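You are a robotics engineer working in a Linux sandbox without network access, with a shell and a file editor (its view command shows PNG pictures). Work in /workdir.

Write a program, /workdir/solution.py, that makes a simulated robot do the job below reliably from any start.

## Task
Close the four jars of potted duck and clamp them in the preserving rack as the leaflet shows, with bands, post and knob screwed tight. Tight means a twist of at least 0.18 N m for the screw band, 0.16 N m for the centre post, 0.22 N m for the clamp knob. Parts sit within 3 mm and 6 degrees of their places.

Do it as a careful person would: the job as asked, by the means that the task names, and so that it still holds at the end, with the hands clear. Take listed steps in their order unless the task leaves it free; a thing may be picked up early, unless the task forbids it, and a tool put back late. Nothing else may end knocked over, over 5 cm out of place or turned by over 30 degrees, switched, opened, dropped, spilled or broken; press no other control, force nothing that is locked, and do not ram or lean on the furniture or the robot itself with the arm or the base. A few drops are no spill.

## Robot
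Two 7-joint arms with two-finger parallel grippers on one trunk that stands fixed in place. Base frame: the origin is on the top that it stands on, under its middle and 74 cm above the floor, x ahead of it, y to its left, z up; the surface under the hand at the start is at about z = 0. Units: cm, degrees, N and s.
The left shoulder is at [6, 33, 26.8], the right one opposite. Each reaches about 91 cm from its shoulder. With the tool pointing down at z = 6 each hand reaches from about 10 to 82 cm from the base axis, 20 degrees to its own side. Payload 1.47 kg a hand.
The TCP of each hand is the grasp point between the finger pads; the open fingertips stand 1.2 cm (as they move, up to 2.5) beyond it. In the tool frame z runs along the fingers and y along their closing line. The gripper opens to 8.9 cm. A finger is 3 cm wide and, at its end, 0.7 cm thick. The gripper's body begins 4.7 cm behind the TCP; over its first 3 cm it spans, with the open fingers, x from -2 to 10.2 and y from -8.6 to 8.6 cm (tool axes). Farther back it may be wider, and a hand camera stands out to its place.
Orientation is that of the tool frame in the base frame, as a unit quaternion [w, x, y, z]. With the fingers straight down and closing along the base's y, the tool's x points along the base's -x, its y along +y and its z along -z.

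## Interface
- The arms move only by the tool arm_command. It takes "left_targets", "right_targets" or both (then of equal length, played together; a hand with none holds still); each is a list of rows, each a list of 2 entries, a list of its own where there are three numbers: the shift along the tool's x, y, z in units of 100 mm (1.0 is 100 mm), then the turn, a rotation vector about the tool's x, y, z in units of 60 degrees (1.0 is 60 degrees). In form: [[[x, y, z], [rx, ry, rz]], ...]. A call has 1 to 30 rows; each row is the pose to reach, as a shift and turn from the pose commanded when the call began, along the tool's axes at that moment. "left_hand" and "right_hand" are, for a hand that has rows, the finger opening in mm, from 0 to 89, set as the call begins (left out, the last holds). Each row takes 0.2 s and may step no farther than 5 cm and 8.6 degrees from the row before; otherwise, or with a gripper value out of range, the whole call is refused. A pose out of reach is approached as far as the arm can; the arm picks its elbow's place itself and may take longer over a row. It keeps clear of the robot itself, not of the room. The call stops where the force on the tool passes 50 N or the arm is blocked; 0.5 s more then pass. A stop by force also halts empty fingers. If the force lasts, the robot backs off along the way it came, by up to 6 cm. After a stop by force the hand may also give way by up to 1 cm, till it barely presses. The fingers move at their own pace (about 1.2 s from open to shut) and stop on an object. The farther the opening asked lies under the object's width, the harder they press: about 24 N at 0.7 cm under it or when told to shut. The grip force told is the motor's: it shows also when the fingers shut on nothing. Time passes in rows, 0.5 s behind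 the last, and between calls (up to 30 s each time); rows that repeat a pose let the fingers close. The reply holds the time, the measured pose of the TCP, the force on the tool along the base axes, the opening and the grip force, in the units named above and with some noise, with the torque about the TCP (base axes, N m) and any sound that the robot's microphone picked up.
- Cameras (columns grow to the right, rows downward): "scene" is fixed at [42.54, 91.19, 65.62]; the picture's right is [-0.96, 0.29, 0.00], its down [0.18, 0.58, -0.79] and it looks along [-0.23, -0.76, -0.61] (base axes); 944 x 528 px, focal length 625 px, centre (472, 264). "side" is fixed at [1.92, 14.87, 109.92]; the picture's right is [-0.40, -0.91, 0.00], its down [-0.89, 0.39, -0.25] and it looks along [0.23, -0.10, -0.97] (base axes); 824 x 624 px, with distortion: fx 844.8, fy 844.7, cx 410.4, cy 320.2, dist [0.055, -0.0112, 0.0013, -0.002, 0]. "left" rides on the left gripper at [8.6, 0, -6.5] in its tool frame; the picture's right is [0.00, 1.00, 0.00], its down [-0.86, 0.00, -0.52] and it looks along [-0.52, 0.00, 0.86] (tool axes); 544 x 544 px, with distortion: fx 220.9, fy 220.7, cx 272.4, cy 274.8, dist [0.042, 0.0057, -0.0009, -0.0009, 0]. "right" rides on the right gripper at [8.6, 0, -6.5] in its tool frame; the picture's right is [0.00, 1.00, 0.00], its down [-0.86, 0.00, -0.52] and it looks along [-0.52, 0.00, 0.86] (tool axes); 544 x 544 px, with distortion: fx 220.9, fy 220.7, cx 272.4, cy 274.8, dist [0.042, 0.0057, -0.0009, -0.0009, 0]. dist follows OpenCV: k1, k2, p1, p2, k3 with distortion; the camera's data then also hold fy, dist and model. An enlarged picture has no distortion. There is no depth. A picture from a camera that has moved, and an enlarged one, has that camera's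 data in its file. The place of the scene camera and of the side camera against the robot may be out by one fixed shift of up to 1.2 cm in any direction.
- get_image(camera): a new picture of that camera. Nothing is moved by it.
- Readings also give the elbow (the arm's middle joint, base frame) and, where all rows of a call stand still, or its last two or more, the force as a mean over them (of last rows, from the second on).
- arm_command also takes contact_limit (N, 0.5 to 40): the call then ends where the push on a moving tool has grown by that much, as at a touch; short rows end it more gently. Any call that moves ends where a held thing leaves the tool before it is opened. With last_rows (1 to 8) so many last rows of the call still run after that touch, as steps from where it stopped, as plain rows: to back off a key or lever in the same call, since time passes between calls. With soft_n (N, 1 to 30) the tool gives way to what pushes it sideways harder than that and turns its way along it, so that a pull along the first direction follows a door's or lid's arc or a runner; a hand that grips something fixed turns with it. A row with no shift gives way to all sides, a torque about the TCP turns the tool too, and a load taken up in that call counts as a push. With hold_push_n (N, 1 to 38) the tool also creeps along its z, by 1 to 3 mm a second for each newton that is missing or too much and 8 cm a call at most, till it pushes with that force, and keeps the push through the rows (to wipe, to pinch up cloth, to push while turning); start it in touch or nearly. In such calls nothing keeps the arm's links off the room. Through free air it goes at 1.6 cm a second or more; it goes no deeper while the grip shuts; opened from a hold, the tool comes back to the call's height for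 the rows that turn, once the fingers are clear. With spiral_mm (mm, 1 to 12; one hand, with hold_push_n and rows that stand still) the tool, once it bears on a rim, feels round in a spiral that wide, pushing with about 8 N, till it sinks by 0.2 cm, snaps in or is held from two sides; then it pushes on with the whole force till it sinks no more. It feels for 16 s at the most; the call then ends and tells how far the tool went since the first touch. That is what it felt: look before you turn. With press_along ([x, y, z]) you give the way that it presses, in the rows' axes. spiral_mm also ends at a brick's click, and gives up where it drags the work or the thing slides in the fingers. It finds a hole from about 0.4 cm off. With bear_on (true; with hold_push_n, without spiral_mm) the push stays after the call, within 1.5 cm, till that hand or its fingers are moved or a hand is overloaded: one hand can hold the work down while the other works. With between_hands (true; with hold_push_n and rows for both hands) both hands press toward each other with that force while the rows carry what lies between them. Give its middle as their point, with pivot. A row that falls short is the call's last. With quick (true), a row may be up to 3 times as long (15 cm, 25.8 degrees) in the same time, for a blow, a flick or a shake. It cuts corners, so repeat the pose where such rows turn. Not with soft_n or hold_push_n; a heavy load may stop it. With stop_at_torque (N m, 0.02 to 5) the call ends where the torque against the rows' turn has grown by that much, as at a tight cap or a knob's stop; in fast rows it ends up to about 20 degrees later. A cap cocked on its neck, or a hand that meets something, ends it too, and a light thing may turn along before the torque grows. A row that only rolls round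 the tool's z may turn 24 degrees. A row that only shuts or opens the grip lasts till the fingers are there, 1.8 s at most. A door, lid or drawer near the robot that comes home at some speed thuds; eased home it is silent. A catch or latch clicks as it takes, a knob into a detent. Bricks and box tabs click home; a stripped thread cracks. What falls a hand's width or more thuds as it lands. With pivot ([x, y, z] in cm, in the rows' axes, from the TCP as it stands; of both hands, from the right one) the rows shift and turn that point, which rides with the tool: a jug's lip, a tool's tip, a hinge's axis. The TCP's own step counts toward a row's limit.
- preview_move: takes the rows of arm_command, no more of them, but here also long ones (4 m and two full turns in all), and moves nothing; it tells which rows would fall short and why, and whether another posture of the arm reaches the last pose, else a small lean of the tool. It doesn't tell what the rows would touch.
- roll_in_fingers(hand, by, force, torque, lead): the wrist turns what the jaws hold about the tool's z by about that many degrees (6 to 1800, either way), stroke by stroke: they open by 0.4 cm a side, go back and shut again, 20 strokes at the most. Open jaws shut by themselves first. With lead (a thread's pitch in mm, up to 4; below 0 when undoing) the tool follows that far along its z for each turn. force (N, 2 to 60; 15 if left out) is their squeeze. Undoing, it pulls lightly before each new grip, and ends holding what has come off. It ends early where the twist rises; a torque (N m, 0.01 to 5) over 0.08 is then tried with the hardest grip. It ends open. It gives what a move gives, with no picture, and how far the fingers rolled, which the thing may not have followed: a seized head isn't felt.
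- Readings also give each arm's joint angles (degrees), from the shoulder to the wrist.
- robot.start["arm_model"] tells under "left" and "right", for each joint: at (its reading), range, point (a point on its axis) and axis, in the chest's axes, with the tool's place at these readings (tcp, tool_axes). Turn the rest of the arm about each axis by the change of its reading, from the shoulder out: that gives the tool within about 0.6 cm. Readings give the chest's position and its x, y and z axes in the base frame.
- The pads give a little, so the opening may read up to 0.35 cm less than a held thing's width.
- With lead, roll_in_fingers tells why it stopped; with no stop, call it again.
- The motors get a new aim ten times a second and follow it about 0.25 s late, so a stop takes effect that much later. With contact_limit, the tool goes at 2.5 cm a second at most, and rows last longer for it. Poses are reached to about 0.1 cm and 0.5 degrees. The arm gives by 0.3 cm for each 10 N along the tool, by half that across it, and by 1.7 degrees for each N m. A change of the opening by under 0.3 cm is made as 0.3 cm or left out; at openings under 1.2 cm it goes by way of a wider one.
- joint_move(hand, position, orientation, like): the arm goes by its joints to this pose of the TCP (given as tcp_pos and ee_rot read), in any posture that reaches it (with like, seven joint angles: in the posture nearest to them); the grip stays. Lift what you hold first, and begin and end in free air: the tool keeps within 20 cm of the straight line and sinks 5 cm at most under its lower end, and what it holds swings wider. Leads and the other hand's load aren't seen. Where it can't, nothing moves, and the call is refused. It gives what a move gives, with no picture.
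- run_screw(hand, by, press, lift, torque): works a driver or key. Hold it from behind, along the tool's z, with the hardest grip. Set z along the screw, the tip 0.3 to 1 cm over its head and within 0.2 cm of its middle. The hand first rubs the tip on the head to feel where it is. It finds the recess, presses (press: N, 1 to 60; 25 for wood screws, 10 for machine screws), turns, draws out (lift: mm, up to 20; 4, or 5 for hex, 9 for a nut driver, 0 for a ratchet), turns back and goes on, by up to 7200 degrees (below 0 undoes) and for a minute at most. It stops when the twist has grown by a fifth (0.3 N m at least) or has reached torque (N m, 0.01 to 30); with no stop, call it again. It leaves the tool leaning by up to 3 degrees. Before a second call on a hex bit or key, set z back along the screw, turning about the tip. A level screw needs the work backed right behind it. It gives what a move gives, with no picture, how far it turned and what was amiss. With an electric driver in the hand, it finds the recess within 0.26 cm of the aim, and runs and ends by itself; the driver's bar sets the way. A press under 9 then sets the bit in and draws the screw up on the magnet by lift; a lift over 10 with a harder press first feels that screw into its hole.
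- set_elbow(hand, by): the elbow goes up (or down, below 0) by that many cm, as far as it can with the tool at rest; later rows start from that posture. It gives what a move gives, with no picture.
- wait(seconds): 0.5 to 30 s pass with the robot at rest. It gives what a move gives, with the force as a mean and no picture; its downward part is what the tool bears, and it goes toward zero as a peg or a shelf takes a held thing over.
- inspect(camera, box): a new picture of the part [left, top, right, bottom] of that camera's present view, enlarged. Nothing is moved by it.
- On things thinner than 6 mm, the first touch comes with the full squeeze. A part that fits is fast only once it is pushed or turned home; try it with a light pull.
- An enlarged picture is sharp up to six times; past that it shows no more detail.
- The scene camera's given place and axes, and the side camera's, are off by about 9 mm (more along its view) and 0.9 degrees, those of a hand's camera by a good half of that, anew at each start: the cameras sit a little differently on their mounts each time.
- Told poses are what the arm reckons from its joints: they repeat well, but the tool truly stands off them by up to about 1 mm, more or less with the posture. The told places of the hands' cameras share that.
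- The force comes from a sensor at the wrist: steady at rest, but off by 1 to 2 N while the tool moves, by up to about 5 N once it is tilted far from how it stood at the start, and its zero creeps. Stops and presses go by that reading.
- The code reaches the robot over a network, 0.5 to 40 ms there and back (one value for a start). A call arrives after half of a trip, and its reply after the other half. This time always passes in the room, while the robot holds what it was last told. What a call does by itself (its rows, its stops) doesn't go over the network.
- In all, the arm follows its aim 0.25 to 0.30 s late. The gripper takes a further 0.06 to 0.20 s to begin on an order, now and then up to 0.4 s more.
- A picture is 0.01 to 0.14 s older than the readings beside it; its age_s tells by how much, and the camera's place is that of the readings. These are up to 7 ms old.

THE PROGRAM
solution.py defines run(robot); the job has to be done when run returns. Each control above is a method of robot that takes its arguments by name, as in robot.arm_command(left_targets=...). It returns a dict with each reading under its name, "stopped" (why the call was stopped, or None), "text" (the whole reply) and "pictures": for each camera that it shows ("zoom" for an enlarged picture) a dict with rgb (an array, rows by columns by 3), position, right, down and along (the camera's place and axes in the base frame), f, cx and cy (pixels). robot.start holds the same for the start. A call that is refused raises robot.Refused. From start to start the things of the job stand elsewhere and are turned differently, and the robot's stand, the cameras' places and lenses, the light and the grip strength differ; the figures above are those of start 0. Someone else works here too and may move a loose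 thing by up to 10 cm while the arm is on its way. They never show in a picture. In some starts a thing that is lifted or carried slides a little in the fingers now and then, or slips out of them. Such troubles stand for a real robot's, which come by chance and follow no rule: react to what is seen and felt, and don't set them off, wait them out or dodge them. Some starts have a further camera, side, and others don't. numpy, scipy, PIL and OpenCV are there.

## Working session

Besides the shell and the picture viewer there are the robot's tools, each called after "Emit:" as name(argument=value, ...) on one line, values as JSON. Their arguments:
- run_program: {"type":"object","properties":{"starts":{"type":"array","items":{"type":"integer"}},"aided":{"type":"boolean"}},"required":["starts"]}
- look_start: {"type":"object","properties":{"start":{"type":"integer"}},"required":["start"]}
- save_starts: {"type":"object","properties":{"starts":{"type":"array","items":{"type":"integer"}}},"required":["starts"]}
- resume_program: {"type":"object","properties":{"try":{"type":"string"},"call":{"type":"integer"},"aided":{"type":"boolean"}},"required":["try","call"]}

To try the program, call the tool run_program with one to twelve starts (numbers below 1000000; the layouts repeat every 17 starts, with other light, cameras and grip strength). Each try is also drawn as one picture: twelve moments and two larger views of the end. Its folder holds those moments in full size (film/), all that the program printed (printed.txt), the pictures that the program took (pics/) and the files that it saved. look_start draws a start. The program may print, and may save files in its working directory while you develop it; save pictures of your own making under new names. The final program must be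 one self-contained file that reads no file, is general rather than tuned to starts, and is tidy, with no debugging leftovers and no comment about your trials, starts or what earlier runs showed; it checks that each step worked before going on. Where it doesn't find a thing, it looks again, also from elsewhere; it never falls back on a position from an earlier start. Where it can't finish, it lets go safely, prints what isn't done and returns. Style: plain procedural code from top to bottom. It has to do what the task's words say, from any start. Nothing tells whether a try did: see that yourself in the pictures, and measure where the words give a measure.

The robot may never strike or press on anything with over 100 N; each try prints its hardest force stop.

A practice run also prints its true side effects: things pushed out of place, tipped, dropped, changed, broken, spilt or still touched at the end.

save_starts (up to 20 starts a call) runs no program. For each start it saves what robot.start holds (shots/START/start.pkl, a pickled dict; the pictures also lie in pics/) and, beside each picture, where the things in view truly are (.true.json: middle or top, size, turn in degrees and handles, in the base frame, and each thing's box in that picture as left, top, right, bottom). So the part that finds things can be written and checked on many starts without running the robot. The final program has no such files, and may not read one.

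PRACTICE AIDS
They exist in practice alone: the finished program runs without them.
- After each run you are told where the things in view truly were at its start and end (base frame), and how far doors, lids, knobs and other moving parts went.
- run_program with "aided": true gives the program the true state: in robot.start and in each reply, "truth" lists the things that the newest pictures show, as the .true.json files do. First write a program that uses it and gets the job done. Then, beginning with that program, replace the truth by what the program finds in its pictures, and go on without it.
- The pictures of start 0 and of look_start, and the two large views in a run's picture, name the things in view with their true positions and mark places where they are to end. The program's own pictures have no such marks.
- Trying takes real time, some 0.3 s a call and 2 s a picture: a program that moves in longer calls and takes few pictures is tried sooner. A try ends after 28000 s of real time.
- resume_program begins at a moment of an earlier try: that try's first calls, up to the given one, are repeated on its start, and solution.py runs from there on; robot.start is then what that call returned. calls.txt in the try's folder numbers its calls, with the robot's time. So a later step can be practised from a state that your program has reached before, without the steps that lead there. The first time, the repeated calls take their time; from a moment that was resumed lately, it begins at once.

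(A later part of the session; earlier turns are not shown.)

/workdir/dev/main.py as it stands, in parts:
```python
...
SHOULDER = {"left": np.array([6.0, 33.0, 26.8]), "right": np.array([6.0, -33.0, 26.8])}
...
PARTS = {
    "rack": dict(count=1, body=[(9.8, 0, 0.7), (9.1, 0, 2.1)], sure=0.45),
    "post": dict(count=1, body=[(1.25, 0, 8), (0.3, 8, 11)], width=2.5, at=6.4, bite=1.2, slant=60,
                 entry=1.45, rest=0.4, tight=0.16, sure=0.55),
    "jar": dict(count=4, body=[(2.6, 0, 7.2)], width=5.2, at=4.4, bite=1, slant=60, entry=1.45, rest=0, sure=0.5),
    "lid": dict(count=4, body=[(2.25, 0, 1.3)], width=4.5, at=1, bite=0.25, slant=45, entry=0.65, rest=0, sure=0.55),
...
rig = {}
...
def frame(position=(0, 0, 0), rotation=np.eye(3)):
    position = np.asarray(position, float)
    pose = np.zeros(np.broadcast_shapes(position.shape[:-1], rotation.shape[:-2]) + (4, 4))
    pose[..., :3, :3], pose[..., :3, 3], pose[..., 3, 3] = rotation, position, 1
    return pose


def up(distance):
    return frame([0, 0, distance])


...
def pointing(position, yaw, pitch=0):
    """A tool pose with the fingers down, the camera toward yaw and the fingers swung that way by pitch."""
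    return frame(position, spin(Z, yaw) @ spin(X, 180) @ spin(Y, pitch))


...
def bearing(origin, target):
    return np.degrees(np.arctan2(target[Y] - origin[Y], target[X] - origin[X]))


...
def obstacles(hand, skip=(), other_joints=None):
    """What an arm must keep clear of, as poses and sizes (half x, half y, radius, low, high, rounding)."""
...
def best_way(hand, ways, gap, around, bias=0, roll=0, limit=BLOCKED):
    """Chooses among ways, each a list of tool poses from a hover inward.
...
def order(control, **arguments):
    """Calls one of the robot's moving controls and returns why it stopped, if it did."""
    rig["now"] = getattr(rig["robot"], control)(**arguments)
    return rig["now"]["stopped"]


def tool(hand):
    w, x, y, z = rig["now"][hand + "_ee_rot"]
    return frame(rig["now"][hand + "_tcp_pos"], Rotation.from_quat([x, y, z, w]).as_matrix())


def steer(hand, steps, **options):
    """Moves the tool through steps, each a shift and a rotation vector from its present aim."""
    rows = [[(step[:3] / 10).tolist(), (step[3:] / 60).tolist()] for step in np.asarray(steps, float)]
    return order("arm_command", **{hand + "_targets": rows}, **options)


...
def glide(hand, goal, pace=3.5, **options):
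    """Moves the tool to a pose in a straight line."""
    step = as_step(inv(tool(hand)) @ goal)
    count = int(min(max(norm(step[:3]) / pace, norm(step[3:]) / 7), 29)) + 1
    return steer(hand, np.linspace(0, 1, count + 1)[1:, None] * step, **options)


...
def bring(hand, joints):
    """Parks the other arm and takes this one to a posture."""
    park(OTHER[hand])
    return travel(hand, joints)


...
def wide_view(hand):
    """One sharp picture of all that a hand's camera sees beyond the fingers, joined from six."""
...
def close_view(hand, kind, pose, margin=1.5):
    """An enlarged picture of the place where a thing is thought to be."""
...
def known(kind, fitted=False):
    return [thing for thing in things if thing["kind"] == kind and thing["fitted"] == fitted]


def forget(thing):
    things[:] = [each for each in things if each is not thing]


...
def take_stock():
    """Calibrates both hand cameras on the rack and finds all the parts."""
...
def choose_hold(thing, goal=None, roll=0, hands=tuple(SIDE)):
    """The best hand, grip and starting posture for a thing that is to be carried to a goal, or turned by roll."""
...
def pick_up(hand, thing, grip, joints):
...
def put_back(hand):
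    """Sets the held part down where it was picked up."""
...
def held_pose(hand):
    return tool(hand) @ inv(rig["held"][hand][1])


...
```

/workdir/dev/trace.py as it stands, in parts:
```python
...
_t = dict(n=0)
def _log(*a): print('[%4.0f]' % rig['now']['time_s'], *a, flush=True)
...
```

View /workdir/runs/021_start27/film.png

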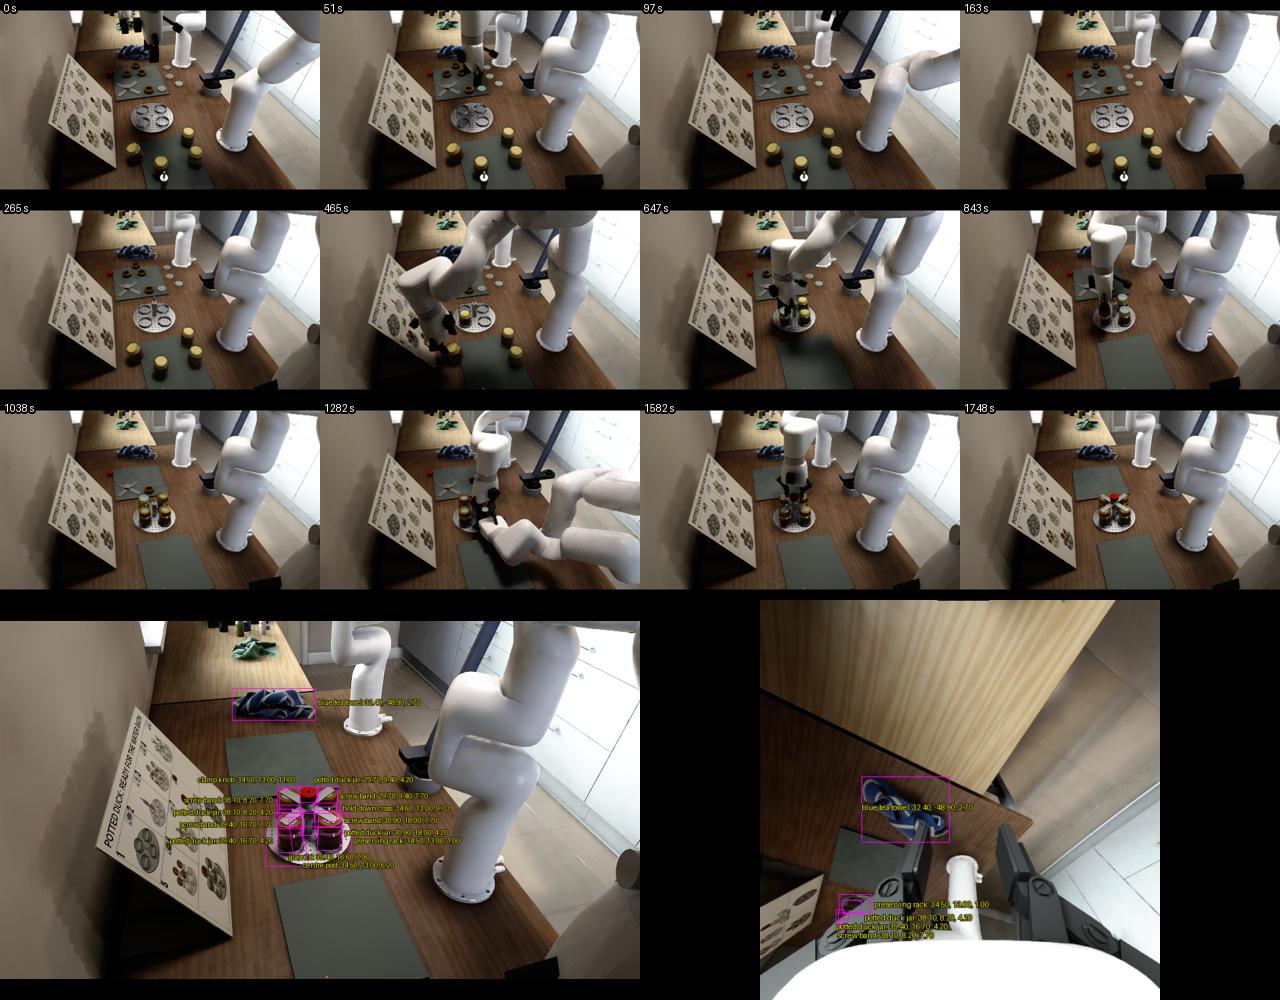

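```bash
cd /workdir; cp dev/main.py dev/main_021.py; awk '/^\[ (19[5-9]|2[0-5][0-9])\]/' runs/021_start27/printed.txt | grep -v TRUTH | cut -c1-250 | head -42; echo; awk '/^\[ (20[0-9]|21[0-5])\]/' runs/021_start25/printed.txt | grep -v TRUTH | cut -c1-250
```

```text
[ 195] arm_c l {'contact_limit': 5} [35.57, 12.76, 10.2] q [32, -9, 3, 150, 1, 38, 26] gap 2.45 F [-0.5, 0.2, -1.5] Tz -0.01   
[ 198] arm_c l {'contact_limit': 4} [35.52, 12.8, 9.49] q [32, -8, 3, 151, 1, 37, 26] gap 2.45 F [-0.8, 0.2, -1.8] Tz 0.0  STOP stopped in row 11 (left hand): the force on the tool changed by as much as was asked; the commanded pose now lies on the r
[ 214] arm_c l {'hold_push_n': 6, 'spiral_mm': 3, 'press_along': [-0.008241947755009003, -0.0034711356872138836, 0.9999600099575207]} [34.62, 12.91, 8.51] q [31, -8, 4, 153, 1, 34, 27] gap 2.4 F [1.7, -1.9, -1.3] Tz 0.0   the left tool went since the
[ 214] << lower_onto True
[ 215] arm_c l {'left_hand': 37.0} [34.54, 13.05, 8.47] q [31, -8, 4, 153, 1, 35, 26] gap 3.67 F [-0.5, 0.1, -0.4] Tz -0.01   
[ 217] arm_c l  [34.49, 13.08, 15.82] q [31, -19, 4, 148, 2, 50, 26] gap 3.67 F [-0.5, 0.3, -0.5] Tz -0.01   
[ 217]   fit#132 post [34.63 12.81  1.03] lean 0.1 score 0.70 delta [-0.28  0.74 -0.02  0.01  0.08 -0.  ] TRUE off [0.06 0.09 0.07] tilt 0 yaw 157.0
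[ 217]   fit#133 post [34.63 12.81  1.03] lean 0.1 score 0.70 delta [-0.28  0.74 -0.02  0.01  0.08 -0.  ] TRUE off [0.06 0.09 0.07] tilt 0 yaw 157.0
[ 217] << set_on False
[ 217] >> pick_up left post [34.63 12.81  1.03] lean 0.1 pitch 0
[ 220] arm_c l  [34.43, 13.15, 21.92] q [31, -24, 4, 142, 2, 62, 26] gap 3.67 F [-0.5, 0.4, -0.6] Tz -0.01   
[ 222] joint l  [34.61, 12.79, 22.01] q [37, -23, -1, 141, -1, 62, 118] gap 3.67 F [-0.6, 0.4, -0.2] Tz -0.02   
[ 223] arm_c l {'left_hand': 41.0} [34.61, 12.79, 22.0] q [37, -23, -1, 141, -1, 62, 118] gap 4.08 F [-0.6, 0.3, -0.3] Tz -0.01   
[ 223]   fit#134 post [34.65 12.8   1.04] lean 0.1 score 0.70 delta [-0.   -0.01  0.    0.    0.    0.  ] TRUE off [0.05 0.09 0.06] tilt 0 yaw 157.0
[ 226] arm_c l {'contact_limit': 6} [34.6, 12.88, 16.04] q [36, -18, -1, 147, 0, 51, 118] gap 4.08 F [-0.6, 0.3, -0.3] Tz -0.02   
[ 226]   fit#135 post [34.63 12.82  0.98] lean 0.2 score 0.75 delta [ 0.01  0.02 -0.05  0.1  -0.21  0.  ] TRUE off [0.07 0.1  0.12] tilt 0 yaw 157.0
[ 226]   fit#136 post [34.63 12.82  0.98] lean 0.2 score 0.75 delta [-0.    0.02 -0.05  0.11 -0.13  0.  ] TRUE off [0.07 0.1  0.12] tilt 0 yaw 157.0
[ 228] arm_c l {'contact_limit': 6} [34.7, 12.73, 15.98] q [36, -18, -1, 147, 0, 50, 118] gap 4.08 F [-0.4, 0.2, -0.7] Tz -0.01   
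[ 233] arm_c l {'contact_limit': 5} [34.63, 12.83, 8.7] q [35, -8, 0, 152, -1, 36, 118] gap 4.08 F [-0.8, 0.0, -0.5] Tz -0.01   
[ 235] arm_c l {'left_hand': 17.0} [34.64, 12.84, 8.69] q [35, -8, 0, 152, -1, 36, 118] gap 2.4 F [-0.8, 0.1, -0.6] Tz -0.01   
[ 237] arm_c l  [34.65, 12.81, 10.66] q [35, -11, 0, 151, -1, 40, 118] gap 2.4 F [-0.3, 0.1, -1.9] Tz -0.02   
[ 238] arm_c l  [34.62, 12.89, 22.0] q [36, -23, -1, 141, -1, 62, 118] gap 2.4 F [-1.1, 0.3, -2.1] Tz -0.01   
[ 238]   fit#137 post [34.58 12.9  14.35] lean 0.8 score 0.79 delta [ 0.06 -0.05  0.04 -0.49  0.21  0.  ] TRUE off [0.09 0.07 0.05] tilt 1 yaw 158.0
[ 238] << pick_up True
[ 238] >> set_on left
[ 244] joint l  [35.35, 12.76, 21.96] q [36, -21, -1, 139, 0, 62, -92] gap 2.4 F [-0.8, 0.0, -1.5] Tz -0.01   
[ 244]   fit#138 post [35.29 12.67 14.26] lean 0.6 score 0.73 delta [-0.19 -0.01 -0.05 -0.2   0.46  0.  ] TRUE off [-0.   -0.03  0.04] tilt 0 yaw -52.0
[ 244]   fit#139 rack [34.47 12.99 -0.02] lean 0.0 score 0.78 delta [-0.97  0.08 -0.01 -0.    0.   -0.54] TRUE off [ 0.03  0.01 -0.03] tilt 0 yaw 82.0
[ 250] arm_c l {'contact_limit': 6} [34.55, 12.97, 11.31] q [36, -12, 0, 150, -1, 42, -92] gap 2.4 F [-0.7, 0.0, -1.7] Tz -0.02   
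[ 250]   fit#140 post [34.49 12.99  3.63] lean 0.2 score 0.77 delta [ 0.02  0.03  0.02  0.17 -0.11  0.  ] TRUE off [0.   0.02 0.07] tilt 0 yaw -53.0
[ 250] >> lower_onto left goal [34.47 12.99  0.64]
[ 252] arm_c l {'contact_limit': 5} [34.51, 12.97, 10.17] q [36, -10, 0, 151, -1, 40, -92] gap 2.4 F [-0.9, 0.1, -1.7] Tz -0.01   
[ 253] arm_c l {'contact_limit': 5} [34.51, 12.97, 10.14] q [35, -11, 0, 152, -1, 39, -91] gap 2.4 F [-0.7, -0.1, -1.7] Tz -0.02   
[ 256] arm_c l {'contact_limit': 4} [34.48, 13.04, 8.71] q [35, -8, 0, 152, -1, 37, -92] gap 2.4 F [-0.2, -0.1, -3.2] Tz -0.01  STOP stopped in row 16 (left hand): the force on the tool changed by as much as was asked; the commanded pose now lies on 
[ 256] << lower_onto True
[ 258] arm_c l {'left_hand': 37.0} [34.56, 13.01, 8.69] q [35, -8, 0, 152, -1, 37, -92] gap 3.67 F [-0.4, 0.3, -0.5] Tz -0.02   

[ 200] arm_c l {'contact_limit': 4} [33.73, 10.69, 9.46] q [36, -8, 2, 151, 1, 37, 51] gap 2.48 F [0.2, -0.3, -1.3] Tz 0.0  STOP stopped in row 10 (left hand): the force on the tool changed by as much as was asked; the commanded pose now lies on the 
[ 212] arm_c l {'hold_push_n': 6, 'spiral_mm': 3, 'press_along': [0.005169528965154657, -0.00944548505814221, 0.9999420277107544]} [33.41, 10.96, 8.66] q [36, -8, 3, 152, 1, 35, 52] gap 2.48 F [0.3, -0.7, 0.0] Tz 0.0  STOP stopped in row 3 (left hand
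[ 212] << lower_onto True
[ 213] arm_c l {'left_hand': 37.0} [33.4, 10.96, 8.65] q [36, -8, 3, 152, 1, 35, 52] gap 3.71 F [0.1, -0.1, -0.1] Tz -0.01   
[ 215] arm_c l  [33.34, 11.01, 15.99] q [36, -18, 3, 148, 1, 50, 52] gap 3.77 F [0.3, -0.1, -0.1] Tz 0.0   
[ 215]   fit#120 post [33.45 10.95  1.  ] lean 0.2 score 0.80 delta [-0.    0.34 -0.06 -0.13 -0.18 -0.  ] TRUE off [-0.03 -0.04  0.1 ] tilt 0 yaw 133.0
[ 215]   fit#121 post [33.45 10.95  1.  ] lean 0.2 score 0.80 delta [-0.01  0.34 -0.06 -0.13 -0.17 -0.  ] TRUE off [-0.03 -0.04  0.1 ] tilt 0 yaw 133.0
[ 215] << set_on True
[ 215] << install 
[ 215] >> screw_home post
```

```bash
cd /workdir; awk '/^\[(13[67][0-9]|138[0-3])\]/' runs/021_start22/printed.txt | grep -v TRUTH | cut -c1-230 | tail -16; echo; awk '/^\[(14[5-8][0-9])\]/' runs/021_start31/printed.txt | grep -v TRUTH | cut -c1-230 | head -32; echo;  grep -B6 "pick_up False" runs/021_start25/printed.txt | cut -c1-200; grep -B6 "645. << pick_up False" runs/021_start31/printed.txt | cut -c1-200
```

```text
[1370]   fit#266 cross [36.29 22.42 13.14] lean 2.0 score 0.63 delta [-0.03  0.05  0.05  1.21  1.47  0.91] TRUE off [ 0.08 -0.01 -0.04] tilt 1 yaw -82.0
[1370] >> lower_onto left goal [36.46 22.26  8.71]
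[1371] arm_c l {'contact_limit': 5} [36.41, 22.2, 15.15] q [20, -25, 0, 155, 0, 48, -153] gap 3.39 F [-0.2, 0.5, -1.7] Tz 0.02   
[1372] arm_c l {'contact_limit': 5} [36.33, 22.24, 15.24] q [20, -25, 0, 155, 0, 48, -154] gap 3.39 F [0.0, 0.5, -1.4] Tz 0.01   
[1374] arm_c l {'contact_limit': 4} [36.37, 22.25, 14.72] q [20, -24, 0, 155, 0, 47, -154] gap 3.39 F [-0.2, 0.3, -1.7] Tz 0.02  STOP stopped in row 8 (left hand): the force on the tool changed by as much as was asked; the command
[1378] arm_c l {'hold_push_n': 6, 'spiral_mm': 3, 'press_along': [0.034702829278437514, 0.022152699247812078, 0.9991521263331765]} [36.28, 22.21, 12.0] q [20, -20, 0, 157, -1, 41, -152] gap 3.39 F [-0.1, 0.2, -1.6] Tz 0.03  STOP s
[1378] << lower_onto True
[1379] arm_c l {'left_hand': 46.0} [36.29, 22.2, 12.01] q [20, -20, 0, 157, -1, 41, -152] gap 4.56 F [-0.2, 0.4, 0.1] Tz 0.02   
[1380] arm_c l  [36.2, 22.22, 14.61] q [20, -24, 0, 155, -1, 47, -152] gap 4.56 F [-0.1, 0.5, 0.1] Tz 0.01   
[1380]   fit#267 cross [36.35 22.22  8.89] lean 0.8 score 0.62 delta [-0.11 -0.02  0.18  0.43 -0.66 -0.42] TRUE off [ 0.16 -0.01 -0.09] tilt 0 yaw -83.0
[1380]   fit#268 cross [36.35 22.22  8.89] lean 0.8 score 0.62 delta [-0.11 -0.02  0.18  0.43 -0.66 -0.42] TRUE off [ 0.16 -0.01 -0.09] tilt 0 yaw -83.0
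[1380] << set_on True
[1380] << install 
[1380] >> install knob
[1380] >> pick_up left knob [ 36.1  -20.19   0.66] lean 1.7 pitch 0
[1382] joint r  [28.03, -74.06, 35.98] q [-78, -2, 16, 98, 1, 84, 0] gap 7.17 F [0.1, -0.3, -0.5] Tz 0.01   

[1450] arm_c l  [43.77, -0.88, 21.87] q [38, 8, 5, 109, -2, 63, 134] gap 3.4 F [1.3, 0.0, -3.2] Tz -0.03   
[1450]   fit#300 cross [43.81 -1.   18.75] lean 0.1 score 0.62 delta [ 0.16  0.    0.03 -0.53 -0.66 -0.38] TRUE off [-0.01  0.    0.05] tilt 0 yaw -90.0
[1450] << pick_up True
[1450] >> set_on left
[1452] joint r  [28.05, -73.97, 36.01] q [-78, -2, 16, 98, 1, 84, 0] gap 7.2 F [0.2, -0.4, -0.7] Tz 0.0   
[1457] joint l  [35.39, 22.86, 22.05] q [19, -31, 0, 147, 1, 64, -59] gap 3.4 F [1.5, 0.1, -2.9] Tz -0.03   
[1457]   fit#301 cross [35.32 23.   18.95] lean 0.3 score 0.67 delta [ 0.03 -0.    0.02 -0.31  0.   -0.61] TRUE off [-0.02 -0.   -0.05] tilt 0 yaw 102.0
[1457]   fit#302 post [35.42 22.83  0.74] lean 0.0 score 0.74 delta [ 0.01 -0.12 -0.    0.   -0.    0.  ] TRUE off [-0.02 -0.03 -0.04] tilt 0 yaw -72.0
[1460] arm_c l {'contact_limit': 6} [35.52, 22.68, 16.33] q [19, -26, 0, 153, 1, 53, -59] gap 3.4 F [1.3, 0.0, -2.7] Tz -0.02   
[1460]   fit#303 cross [35.41 22.88 13.21] lean 0.5 score 0.66 delta [ 0.07  0.03 -0.03 -0.28 -0.1  -0.47] TRUE off [ 0.1  -0.08 -0.01] tilt 0 yaw 103.0
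[1460] >> lower_onto left goal [35.42 22.83  8.88]
[1462] arm_c l {'contact_limit': 5} [35.55, 22.61, 15.29] q [19, -25, 0, 154, 1, 52, -59] gap 3.4 F [1.6, 0.4, -2.8] Tz -0.02   
[1463] arm_c l {'contact_limit': 5} [35.58, 22.61, 15.33] q [19, -25, 0, 154, 1, 52, -59] gap 3.4 F [1.7, 0.4, -2.9] Tz -0.02   
[1465] arm_c l {'contact_limit': 4} [35.58, 22.63, 14.62] q [19, -24, 0, 154, 1, 50, -59] gap 3.4 F [1.3, 0.1, -2.9] Tz -0.02  STOP stopped in row 9 (left hand): the force on the tool changed by as much as was asked; the commanded
[1470] arm_c l {'hold_push_n': 6, 'spiral_mm': 3, 'press_along': [-0.012025900092214567, -0.01853092788660608, 0.9997559614419077]} [35.5, 22.64, 11.89] q [19, -21, 0, 157, 1, 44, -59] gap 3.4 F [1.3, 0.1, -2.5] Tz -0.03  STOP sto
[1470] << lower_onto True
[1471] arm_c l {'left_hand': 46.0} [35.53, 22.63, 11.89] q [19, -21, 0, 157, 1, 44, -59] gap 4.55 F [1.3, 0.2, -0.9] Tz -0.03   
[1472] arm_c l  [35.57, 22.73, 14.49] q [19, -24, 0, 155, 1, 50, -59] gap 4.55 F [1.5, 0.2, -1.3] Tz -0.03   
[1472]   fit#304 cross [35.45 22.83  8.77] lean 0.1 score 0.64 delta [-0.04  0.   -0.1  -0.1   0.02  0.47] TRUE off [ 0.05 -0.03  0.03] tilt 0 yaw 103.0
[1472]   fit#305 cross [35.45 22.83  8.77] lean 0.1 score 0.65 delta [-0.04  0.   -0.11 -0.09  0.06  0.46] TRUE off [ 0.05 -0.03  0.03] tilt 0 yaw 103.0
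[1472] << set_on True
[1472] << install 
[1472] >> install knob
[1472] >> pick_up left knob [ 42.34 -17.52   0.67] lean 1.3 pitch 0
[1474] joint r  [27.96, -74.01, 36.0] q [-78, -2, 16, 98, 1, 84, 0] gap 7.2 F [0.2, -0.2, -0.6] Tz 0.01   
[1475] arm_c l  [35.5, 22.69, 22.04] q [19, -31, 0, 147, 1, 64, -58] gap 4.55 F [1.4, 0.1, -1.2] Tz -0.03   
[1478] joint l  [42.3, -17.3, 21.95] q [53, 29, 2, 79, -1, 71, -5] gap 4.55 F [1.6, 0.2, -1.2] Tz -0.03   
[1480] arm_c l {'left_hand': 54.0} [42.24, -17.42, 21.95] q [53, 30, 2, 78, -1, 71, -5] gap 5.36 F [1.5, 0.3, -0.9] Tz -0.02   
[1480]   fit#306 knob [ 42.16 -17.4    0.99] lean 1.3 score 0.89 delta [-0.18  0.11  0.33  0.   -0.    0.  ] TRUE off [-0.05 -0.02 -0.04] tilt 0 yaw 140.0
[1487] arm_c l {'contact_limit': 6} [42.1, -17.29, 7.06] q [54, 38, 1, 91, -1, 50, -5] gap 5.36 F [1.4, 0.2, -1.0] Tz -0.02   
[1487]   fit#307 knob [ 42.57 -17.62   0.88] lean 8.4 score 0.03 delta [ 0.41 -0.22 -0.12 -4.33 -5.71  0.  ] TRUE off [-1.25  9.72  0.08] tilt 0 yaw 141.0
[1487]   fit#308 knob [ 42.57 -17.6    0.86] lean 7.7 score 0.03 delta [ 0.43 -0.24 -0.13 -4.57 -6.22  0.  ] TRUE off [-1.26  9.72  0.1 ] tilt 0 yaw 141.0

[ 607] joint r  [26.38, -6.01, 22.03] q [52, -25, 1, 142, 1, 63, 22] gap 5.71 F [-0.5, 0.1, 0.0] Tz -0.02   
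[ 608] arm_c r {'right_hand': 61.0} [26.4, -5.97, 22.0] q [52, -25, 1, 142, 1, 63, 22] gap 6.12 F [-0.3, 0.2, 0.3] Tz -0.01   
[ 608]   fit#171 lid [26.14 -6.04  0.89] lean 0.5 score 0.83 delta [-0.22 -0.11 -0.26  0.    0.   -0.  ] TRUE off [0.05 0.04 0.06] tilt 0 yaw -90.0
[ 615] arm_c r {'contact_limit': 6} [26.16, -6.09, 6.07] q [51, -6, 2, 156, 2, 30, 22] gap 6.12 F [-0.5, 0.1, 0.1] Tz -0.01   
[ 615]   fit#172 lid [25.84 -5.73  0.94] lean 8.9 score 0.04 delta [-0.3   0.3   0.05  4.91  6.79 -0.  ] TRUE off [ 1.88 -2.81  0.01] tilt 0 yaw -91.0
[ 615]   fit#173 lid [25.81 -5.75  0.89] lean 8.8 score 0.04 delta [-0.35  0.29 -0.01  4.58  7.54 -0.  ] TRUE off [ 1.91 -2.79  0.07] tilt 0 yaw -91.0
[ 615] << pick_up False
[ 636] joint r  [21.31, 1.77, 22.01] q [70, -18, 0, 137, -8, 59, -106] gap 3.67 F [0.0, -0.5, -0.4] Tz 0.01   
[ 637] arm_c r {'right_hand': 61.0} [21.43, 1.81, 22.0] q [70, -18, 0, 137, -8, 59, -106] gap 6.08 F [0.1, -0.3, -0.1] Tz 0.02   
[ 637]   fit#195 lid [22.15  1.64  0.85] lean 7.6 score 0.61 delta [ 0.17 -0.06  0.66 -0.   -0.    0.  ] TRUE off [ 0.13 -0.15 -0.19] tilt 25 yaw -4.0
[ 645] arm_c r {'contact_limit': 6} [21.4, 1.68, 5.95] q [67, 1, 1, 149, -15, 29, -98] gap 6.08 F [-0.1, -0.3, -0.1] Tz 0.02   
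[ 645]   fit#196 lid [22.46  1.63  0.72] lean 24.2 score 0.67 delta [  0.29  -0.01  -0.16   0.76 -16.74  -0.  ] TRUE off [ 0.01 -0.13 -0.02] tilt 25 yaw -4.0
[ 645]   fit#197 lid [22.46  1.63  0.71] lean 24.3 score 0.65 delta [  0.48  -0.03  -0.12  -0.11 -24.35   0.  ] TRUE off [ 0.   -0.13 -0.01] tilt 25 yaw -4.0
[ 645] << pick_up False
```

```bash
cd /workdir; cat > dev/x2.py <<'EOF'

# ================= experiment: how dropped parts land =================
def _save(view, name, truth):
    cv2.imwrite(name + '.png', view['rgb'][:, :, ::-1])
    pickle.dump(dict(pose=view['pose'], f=view['f'], centre=view['centre'], truth=truth), open(name + '.pkl', 'wb'))
def _truths():
    seen = {}
    for cam in ('scene', 'left', 'right'):
        for t in rig['robot'].get_image(camera=cam)['truth']: seen[(t['name'], tuple(t['centre']))] = t
    return list(seen.values())
def _centre(t): return (t['pose'] @ up(PARTS[t['kind']]['body'][-1][2] / 2))[:3, 3]
def assemble():
    take_stock()
    rack = known('rack')[0]
    rng = np.random.default_rng(int(abs(rack['pose'][0, 3] * 1000)))
    todo = known('lid') + known('band') + known('knob') + known('cross') + known('post') + known('jar')
    for n, thing in enumerate(todo):
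        kind = thing['kind']
        _, plan = choose_hold(thing)
        if plan is None: continue
        hand, grip, joints = plan
        if not pick_up(hand, thing, grip, joints):
            if rig['held'][hand]: put_back(hand)
            continue
        way = rack['pose'][:3, 3] - tool(hand)[:3, 3]; way[2] = 0
        f = rng.uniform(0, max(norm(way) - 10, 1))
        glide(hand, frame(way / norm(way) * f) @ tool(hand))
        step = np.r_[tool(hand)[:3, :3].T @ way / norm(way) * rng.uniform(1, 4), 0, 0, 0]
        at = held_pose(hand)[:3, 3]
        steer(hand, np.arange(1, 6)[:, None] * step, **{hand + '_hand': 10 * PARTS[kind]['width'] + 15})
        rig['held'][hand] = None
        order('wait', seconds=3) if False else rig['robot'].wait(seconds=3)
        ts = [t for t in _truths() if kind in t['name'] and 'board' not in t['name']
              and not any(norm(_centre(o) - t['centre']) < 1 for o in things if o is not thing and o['kind'] == kind)]
        if not ts:
            _log('DROP', kind, 'from', at, 'not seen'); forget(thing); continue
        t = min(ts, key=lambda t: norm(at - t['centre']))
        _log('DROP', n, kind, 'from', at, 'speed %.0f' % (5 * norm(step)), 'lands', t['centre'], 'tilt', t['tilt'], 'yaw', t['yaw'], 'size', t['size'])
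        thing['pose'] = frame(t['centre']) @ up(-PARTS[kind]['body'][-1][2] / 2)
        c = np.array(t['centre'])
        heading = bearing(SHOULDER[hand], c)
        for k, pose in enumerate([pointing([c[0], c[1], 32], heading), pointing([c[0], c[1], 20], heading + 90)]):
            if k and t['tilt'] < 5 and c[2] < 5: break
            _, _, j = best_way(hand, [[pose]], 8.9, obstacles(hand))
            if j and bring(hand, j[0]):
                if k == 0: _save(wide_view(hand), 'd%02d_%s_wide' % (n, kind), _t['truth'])
                _save(close_view(hand, kind, thing['pose'], 4.5 if kind == 'post' else 2), 'd%02d_%s_close%d' % (n, kind, k), _t['truth'])
def report(): pass
def _things(): pass
EOF
cat dev/main.py dev/trace.py dev/x2.py > solution.py; python3 -c "import ast;ast.parse(open('solution.py').read())"
```

```text
(no output)
```

Emit:
run_program(starts=[0,3,5,8], aided=true)

```text
start 0: the program ran to its end; ended at 685 s after 535 calls; force stops 0; side effects: pd jar3 was dropped, not set down; pd cross was dropped, not set down; pd post was dropped, not set down; pd jar2 was dropped, not set down; pd jar0 was dropped, not set down; pd jar1 was dropped, not set down; picture: runs/022_start0/film.png
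truly, at the start (base frame, cm): preserving rack middle [31.8, 17.0, 1.0], turned -80.0 degrees; potted duck jar middle [19.6, 44.8, 4.5], turned -24.0 degrees; glass lid middle [15.9, -2.9, 0.8], turned -113.0 degrees; potted duck jar middle [23.8, 35.9, 4.5], turned 32.0 degrees; glass lid middle [1.3, -19.5, 0.7], turned 138.0 degrees; potted duck jar middle [35.7, 37.2, 4.5], turned 81.0 degrees; glass lid middle [21.2, -16.6, 1.6], turned -90.0 degrees; potted duck jar middle [20.3, 53.6, 4.5], turned 46.0 degrees; glass lid middle [13.0, -14.0, 0.7], turned 157.0 degrees; hold-down cross middle [38.8, -6.0, 1.8], turned -90.0 degrees; screw band middle [28.2, -1.0, 2.0], turned 90.0 degrees; screw band middle [28.2, -8.8, 2.0], turned 90.0 degrees; screw band middle [28.9, -21.0, 2.0], turned -159.0 degrees; screw band middle [40.0, -29.0, 1.7], turned -127.0 degrees; centre post middle [35.4, 53.7, 6.4], turned 84.0 degrees; clamp knob middle [27.4, -29.3, 1.1], turned -120.0 degrees
truly, at the end (base frame, cm): preserving rack middle [31.8, 16.9, 1.0], turned -79.0 degrees; potted duck jar middle [18.6, 24.0, 2.6], turned 97.0 degrees; glass lid middle [11.4, -6.2, 0.7], turned -13.0 degrees; potted duck jar middle [26.2, 30.4, 2.6], turned 106.0 degrees; glass lid middle [4.6, -15.7, 0.7], turned 135.0 degrees; potted duck jar middle [45.4, 35.3, 2.6], turned -12.0 degrees; glass lid middle [14.6, 1.2, 0.7], turned -102.0 degrees; potted duck jar middle [17.0, 33.2, 3.3], turned -59.0 degrees; glass lid middle [23.6, 1.5, 1.6], turned 145.0 degrees; hold-down cross middle [39.0, -3.8, 3.3], turned -92.0 degrees; screw band middle [29.9, 0.0, 2.0], turned 80.0 degrees; screw band middle [19.7, -8.7, 2.0], turned -48.0 degrees; screw band middle [34.3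, -7.5, 2.0], turned 0.0 degrees; screw band middle [43.9, 21.8, 1.1], turned 36.0 degrees; centre post middle [28.0, 44.7, 2.2], turned 101.0 degrees; clamp knob middle [32.4, 8.9, 1.7], turned 96.0 degrees
0] q [8, -56, 0, 144, 0, 92, 0] gap 6.67 F [-0.2, 0.3, -0.1] Tz -0.02   
[ 679] joint r  [28.03, -74.03, 36.0] q [-78, -2, 16, 98, 1, 84, 0] gap 6.6 F [0.3, -0.3, 0.0] Tz 0.0   
[ 682] joint l  [26.21, 30.43, 20.0] q [6, -58, 1, 164, 1, 74, 89] gap 6.67 F [0.1, 0.4, -0.3] Tz -0.02   
[ 684] joint l  [27.9, 74.06, 35.98] q [-50, -2, -12, 98, 0, 84, 1] gap 6.67 F [0.4, 0.3, -0.5] Tz -0.02   
[ 685] joint r  [28.03, -74.04, 36.0] q [-78, -2, 16, 98, 1, 84, 0] gap 6.6 F [0.3, -0.3, -0.1] Tz 0.0   
-------------------------------------------------------------------------------------------------------------------------------------------------------------------------------------------------------------------------------------------------------------------------------------------------------------------------------------------------------------------------------------------------------------------------------------------------------------------------------------------------------------------------------------------------------------------------------------------------------------------------------------------------------------------------------------------------------------------------------------------------------------------------------------------------------------------------------------------------------------------------------------------------------------------------------------------------------------------------------------------------------------------------------------------------------------------------------------------------------------------------------------------------------------------------------------------------------------------------------------------------------------------------------------------------------------------------------------------------------------------------------------------------------------------------------------------------------------------------------------------------------------------------------------------------------------------------------------------------------------------------------------------------------------------------------------------------------------------------------------------------------------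-------------------------------------------------------------------------------------------------------------------------------------------------------------------------------------------------------------------------------------------------------------------------------------------------------------------

start 3: the program ran to its end; ended at 669 s after 538 calls; force stops 0; side effects: pd knob on the floor; pd jar3 was dropped, not set down; pd cross was dropped, not set down; pd post was dropped, not set down; pd jar0 was dropped, not set down; pd jar2 was dropped, not set down; picture: runs/022_start3/film.png
truly, at the start (base frame, cm): preserving rack middle [39.5, 10.3, 1.0], turned -90.0 degrees; potted duck jar middle [23.8, 40.3, 4.5], turned -37.0 degrees; glass lid middle [26.2, -6.0, 1.6], turned -90.0 degrees; potted duck jar middle [34.3, 36.3, 4.5], turned -134.0 degrees; glass lid middle [15.6, -4.7, 0.7], turned 48.0 degrees; potted duck jar middle [45.6, 36.2, 4.1], turned 70.0 degrees; glass lid middle [23.2, -21.9, 1.6], turned 93.0 degrees; potted duck jar middle [41.7, 26.9, 4.5], turned -32.0 degrees; glass lid middle [8.9, -14.1, 0.7], turned -125.0 degrees; hold-down cross middle [43.8, -11.0, 1.8], turned -90.0 degrees; screw band middle [33.2, -6.0, 2.0], turned 90.0 degrees; screw band middle [30.6, -32.2, 2.0], turned 55.0 degrees; screw band middle [33.2, -21.6, 2.0], turned 90.0 degrees; screw band middle [40.9, -30.7, 2.0], turned 34.0 degrees; centre post middle [37.5, 46.8, 6.4], turned 97.0 degrees; clamp knob middle [52.0, -30.1, 1.1], turned 62.0 degrees
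truly, at the end (base frame, cm): preserving rack middle [39.5, 10.3, 1.0], turned -91.0 degrees; potted duck jar middle [24.7, 35.3, 4.5], turned -45.0 degrees; glass lid middle [51.4, 11.0, 0.8], turned -154.0 degrees; potted duck jar middle [33.4, 44.6, 4.5], turned -133.0 degrees; glass lid middle [15.2, -4.8, 0.7], turned 49.0 degrees; potted duck jar middle [46.3, 45.7, 2.6], turned 131.0 degrees; glass lid middle [30.7, -15.3, 1.6], turned -20.0 degrees; potted duck jar middle [50.9, 17.7, 2.6], turned -180.0 degrees; glass lid middle [19.1, -4.1, 1.3], turned -91.0 degrees; hold-down cross middle [40.2, 7.3, 3.3], turned -90.0 degrees; screw band middle [34.9, -0.7, 1.9], turned 84.0 degrees; screw band middle [41.0, -11.6, 2.0], turned 106.0 degrees; screw band middle [37.2, -21.6, 2.0], turned -1.0 degrees; screw band middle [40.0, -29.4, 2.0], turned -9.0 degrees; centre post middle [38.4, 30.7, 6.4], turned 107.0 degrees; clamp knob middle [-34.5, -3.8, -72.9], turned 131.0 degrees
 [-77, -2, 15, 98, 0, 84, 0] gap 5.28 F [-0.4, 0.2, 0.3] Tz 0.0   
[ 664] joint l  [46.31, 45.72, 19.96] q [-19, -7, 2, 129, 0, 58, 90] gap 6.71 F [0.3, -0.5, 0.4] Tz 0.0   
[ 665] arm_c l  [46.35, 45.63, 22.02] q [-12, -8, -5, 127, -1, 61, 91] gap 6.71 F [0.3, 0.1, 0.7] Tz -0.01   
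[ 668] joint l  [28.07, 74.02, 35.94] q [-39, -2, -22, 98, -1, 84, 1] gap 6.71 F [0.5, 0.1, 0.4] Tz -0.01   
[ 669] joint r  [27.98, -74.01, 36.0] q [-77, -2, 15, 98, 0, 84, 0] gap 5.28 F [-0.3, 0.1, 0.3] Tz 0.0   
--------------------------------------------------------------------------------------------------------------------------------------------------------------------------------------------------------------------------------------------------------------------------------------------------------------------------------------------------------------------------------------------------------------------------------------------------------------------------------------------------------------------------------------------------------------------------------------------------------------------------------------------------------------------------------------------------------------------------------------------------------------------------------------------------------------------------------------------------------------------------------------------------------------------------------------------------------------------------------------------------------------------------------------------------------------------------------------------------------------------------------------------------------------------------------------------------------------------------------------------------------------------------------------------------------------------------------------------------------------------------------------------------------------------------------------------------------------------------------------------------------------------------------------------------------------------------------------------------------------------------------------------------------------------------------------------------------------------------------------------------------------------------------------------------------------------------------------------------------------------------------------------------------------------------------------------------------------------------------------------------------------------------------------------------------------------------------

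start 5: the program ran to its end; ended at 623 s after 457 calls; force stops 0; side effects: pd band1 on the floor; pd cross was dropped, not set down; pd jar0 was dropped, not set down; pd jar1 was dropped, not set down; pd jar2 was dropped, not set down; pd jar3 was dropped, not set down; picture: runs/022_start5/film.png
truly, at the start (base frame, cm): preserving rack middle [36.5, 22.2, 1.0], turned -83.0 degrees; potted duck jar middle [39.5, 51.0, 4.5], turned -167.0 degrees; glass lid middle [16.7, -5.5, 0.7], turned -43.0 degrees; potted duck jar middle [28.4, 46.6, 4.5], turned 160.0 degrees; glass lid middle [26.3, -12.1, 1.6], turned -171.0 degrees; potted duck jar middle [28.7, 60.0, 4.5], turned -179.0 degrees; glass lid middle [6.4, -13.7, 0.7], turned 103.0 degrees; potted duck jar middle [37.5, 40.5, 4.5], turned -130.0 degrees; glass lid middle [10.8, 5.1, 0.7], turned 127.0 degrees; hold-down cross middle [43.8, -1.0, 1.8], turned -90.0 degrees; screw band middle [32.6, 5.9, 2.0], turned -95.0 degrees; screw band middle [51.8, -12.4, 1.7], turned 67.0 degrees; screw band middle [33.2, -11.6, 2.0], turned 90.0 degrees; screw band middle [46.4, -22.7, 2.0], turned -103.0 degrees; centre post middle [39.8, 58.0, 6.4], turned 90.0 degrees; clamp knob middle [35.9, -20.2, 2.0], turned 154.0 degrees
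truly, at the end (base frame, cm): 
 l  [31.92, 45.03, 22.01] q [-43, -39, 15, 151, 11, 67, -65] gap 5.17 F [0.4, -0.7, -2.0] Tz -0.01   
[ 616] arm_c l {'left_hand': 67.0} [33.3, 38.91, 21.99] q [-38, -42, 22, 152, 16, 69, -58] gap 6.73 F [0.2, -0.5, -0.2] Tz 0.01   
[ 616] DROP jar from [32.02 45.03 16.42] not seen
[ 622] joint l  [28.08, 73.92, 35.98] q [-54, -2, -7, 98, 0, 84, 0] gap 6.73 F [0.1, -0.5, -0.1] Tz 0.0   
[ 623] joint r  [27.96, -73.99, 35.98] q [-78, -2, 16, 98, 1, 84, 0] gap 6.65 F [-0.7, 0.5, -0.1] Tz 0.02   
----------------------------------------------------------------------------------------------------------------------------------------------------------------------------------------------------------------------------------------------------------------------------------------------------------------------------------------------------------------------------------------------------------------------------------------------------------------------------------------------------------------------------------------------------------------------------------------------------------------------------------------------------------------------------------------------------------------------------------------------------------------------------------------------------------------------------------------------------------------------------------------------------------------------------------------------------------------------------------------------------------------------------------------------------------------------------------------------------------------------------------------------------------------------------------------------------------------------------------------------------------------------------------------------------------------------------------------------------------------------------------------------------------------------------------------------------------------------------------------------------------------------------------------------------------------------------------------------------------------------------------------------------------------------------------------------------------------------------------------------------------------------------------------------------------------------------------------------------------------------------------------------------------------------------------------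----------------------------------------------------------------------------------------------------------------------------------------

start 8: the program ran to its end; ended at 584 s after 398 calls; force stops 0; side effects: pd jar2 on the floor; pd jar2 was dropped, not set down; pd jar0 was dropped, not set down; pd cross was dropped, not set down; pd jar3 was dropped, not set down; pd post was dropped, not set down; picture: runs/022_start8/film.png
truly, at the start (base frame, cm): preserving rack middle [33.6, 10.7, 1.0], turned -91.0 degrees; potted duck jar middle [24.8, 39.5, 4.5], turned -159.0 degrees; glass lid middle [26.2, -6.0, 1.6], turned -90.0 degrees; potted duck jar middle [26.6, 27.9, 4.5], turned 97.0 degrees; glass lid middle [23.3, -13.1, 1.6], turned 147.0 degrees; potted duck jar middle [42.9, 40.6, 4.5], turned -64.0 degrees; glass lid middle [11.9, -15.2, 0.7], turned -120.0 degrees; potted duck jar middle [40.7, 28.1, 4.5], turned -8.0 degrees; glass lid middle [13.9, -4.8, 0.7], turned 172.0 degrees; hold-down cross middle [43.8, -11.0, 1.8], turned -90.0 degrees; screw band middle [33.2, -6.0, 2.0], turned 90.0 degrees; screw band middle [33.2, -13.8, 2.0], turned 90.0 degrees; screw band middle [33.2, -21.6, 2.0], turned 90.0 degrees; screw band middle [33.2, -29.4, 2.0], turned 90.0 degrees; centre post middle [39.8, 48.0, 6.4], turned 90.0 degrees; clamp knob middle [39.5, -31.7, 2.0], turned 177.0 degrees
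truly, at the end (base frame, cm): 
0.7] Tz -0.01   
[ 577]   fit#148 jar [23.99 28.65  2.05] lean 0.5 score 0.23 delta [-2.75  0.7   1.11  0.    0.   -0.  ] 
[ 577] << pick_up False
[ 577] TRUTH pick_up []
[ 578] joint l  [28.03, 73.98, 36.0] q [-48, -2, -13, 98, -1, 84, 1] gap 6.72 F [-0.3, -0.3, -0.3] Tz -0.02   
[ 581] joint r  [27.39, -23.07, 32.0] q [3, -51, 11, 141, 12, 89, 64] gap 6.85 F [0.3, 0.0, 0.7] Tz -0.02   
[ 584] joint r  [27.99, -74.06, 36.05] q [-79, -2, 17, 98, 0, 85, 0] gap 6.85 F [0.5, 0.5, 0.1] Tz -0.03   
----------------------------------------------------------------------------------------------------------------------------------------------------------------------------------------------------------------------------------------------------------------------------------------------------------------------------------------------------------------------------------------------------------------------------------------------------------------------------------------------------------------------------------------------------------------------------------------------------------------------------------------------------------------------------------------------------------------------------------------------------------------------------------------------------------------------------------------------------------------------------------------------------------------------------------------------------------------------------------------------------------------------------------------------------------------------------------------------------------------------------------------------------------------------------------------------------------------------------------------------------------------------------------------------------------------------------------------------------------------------------------------------------------------------------------------------------------------------------------------------------------------------------------------------------------------------------------------------------------------------------------------------------------------------------------------------------------------------------------------------------------------------------------------------------------------------------------------------------------------------------------------------------------------------------------------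----------------------------------------------------------------------------------------------------------------------------------------
```

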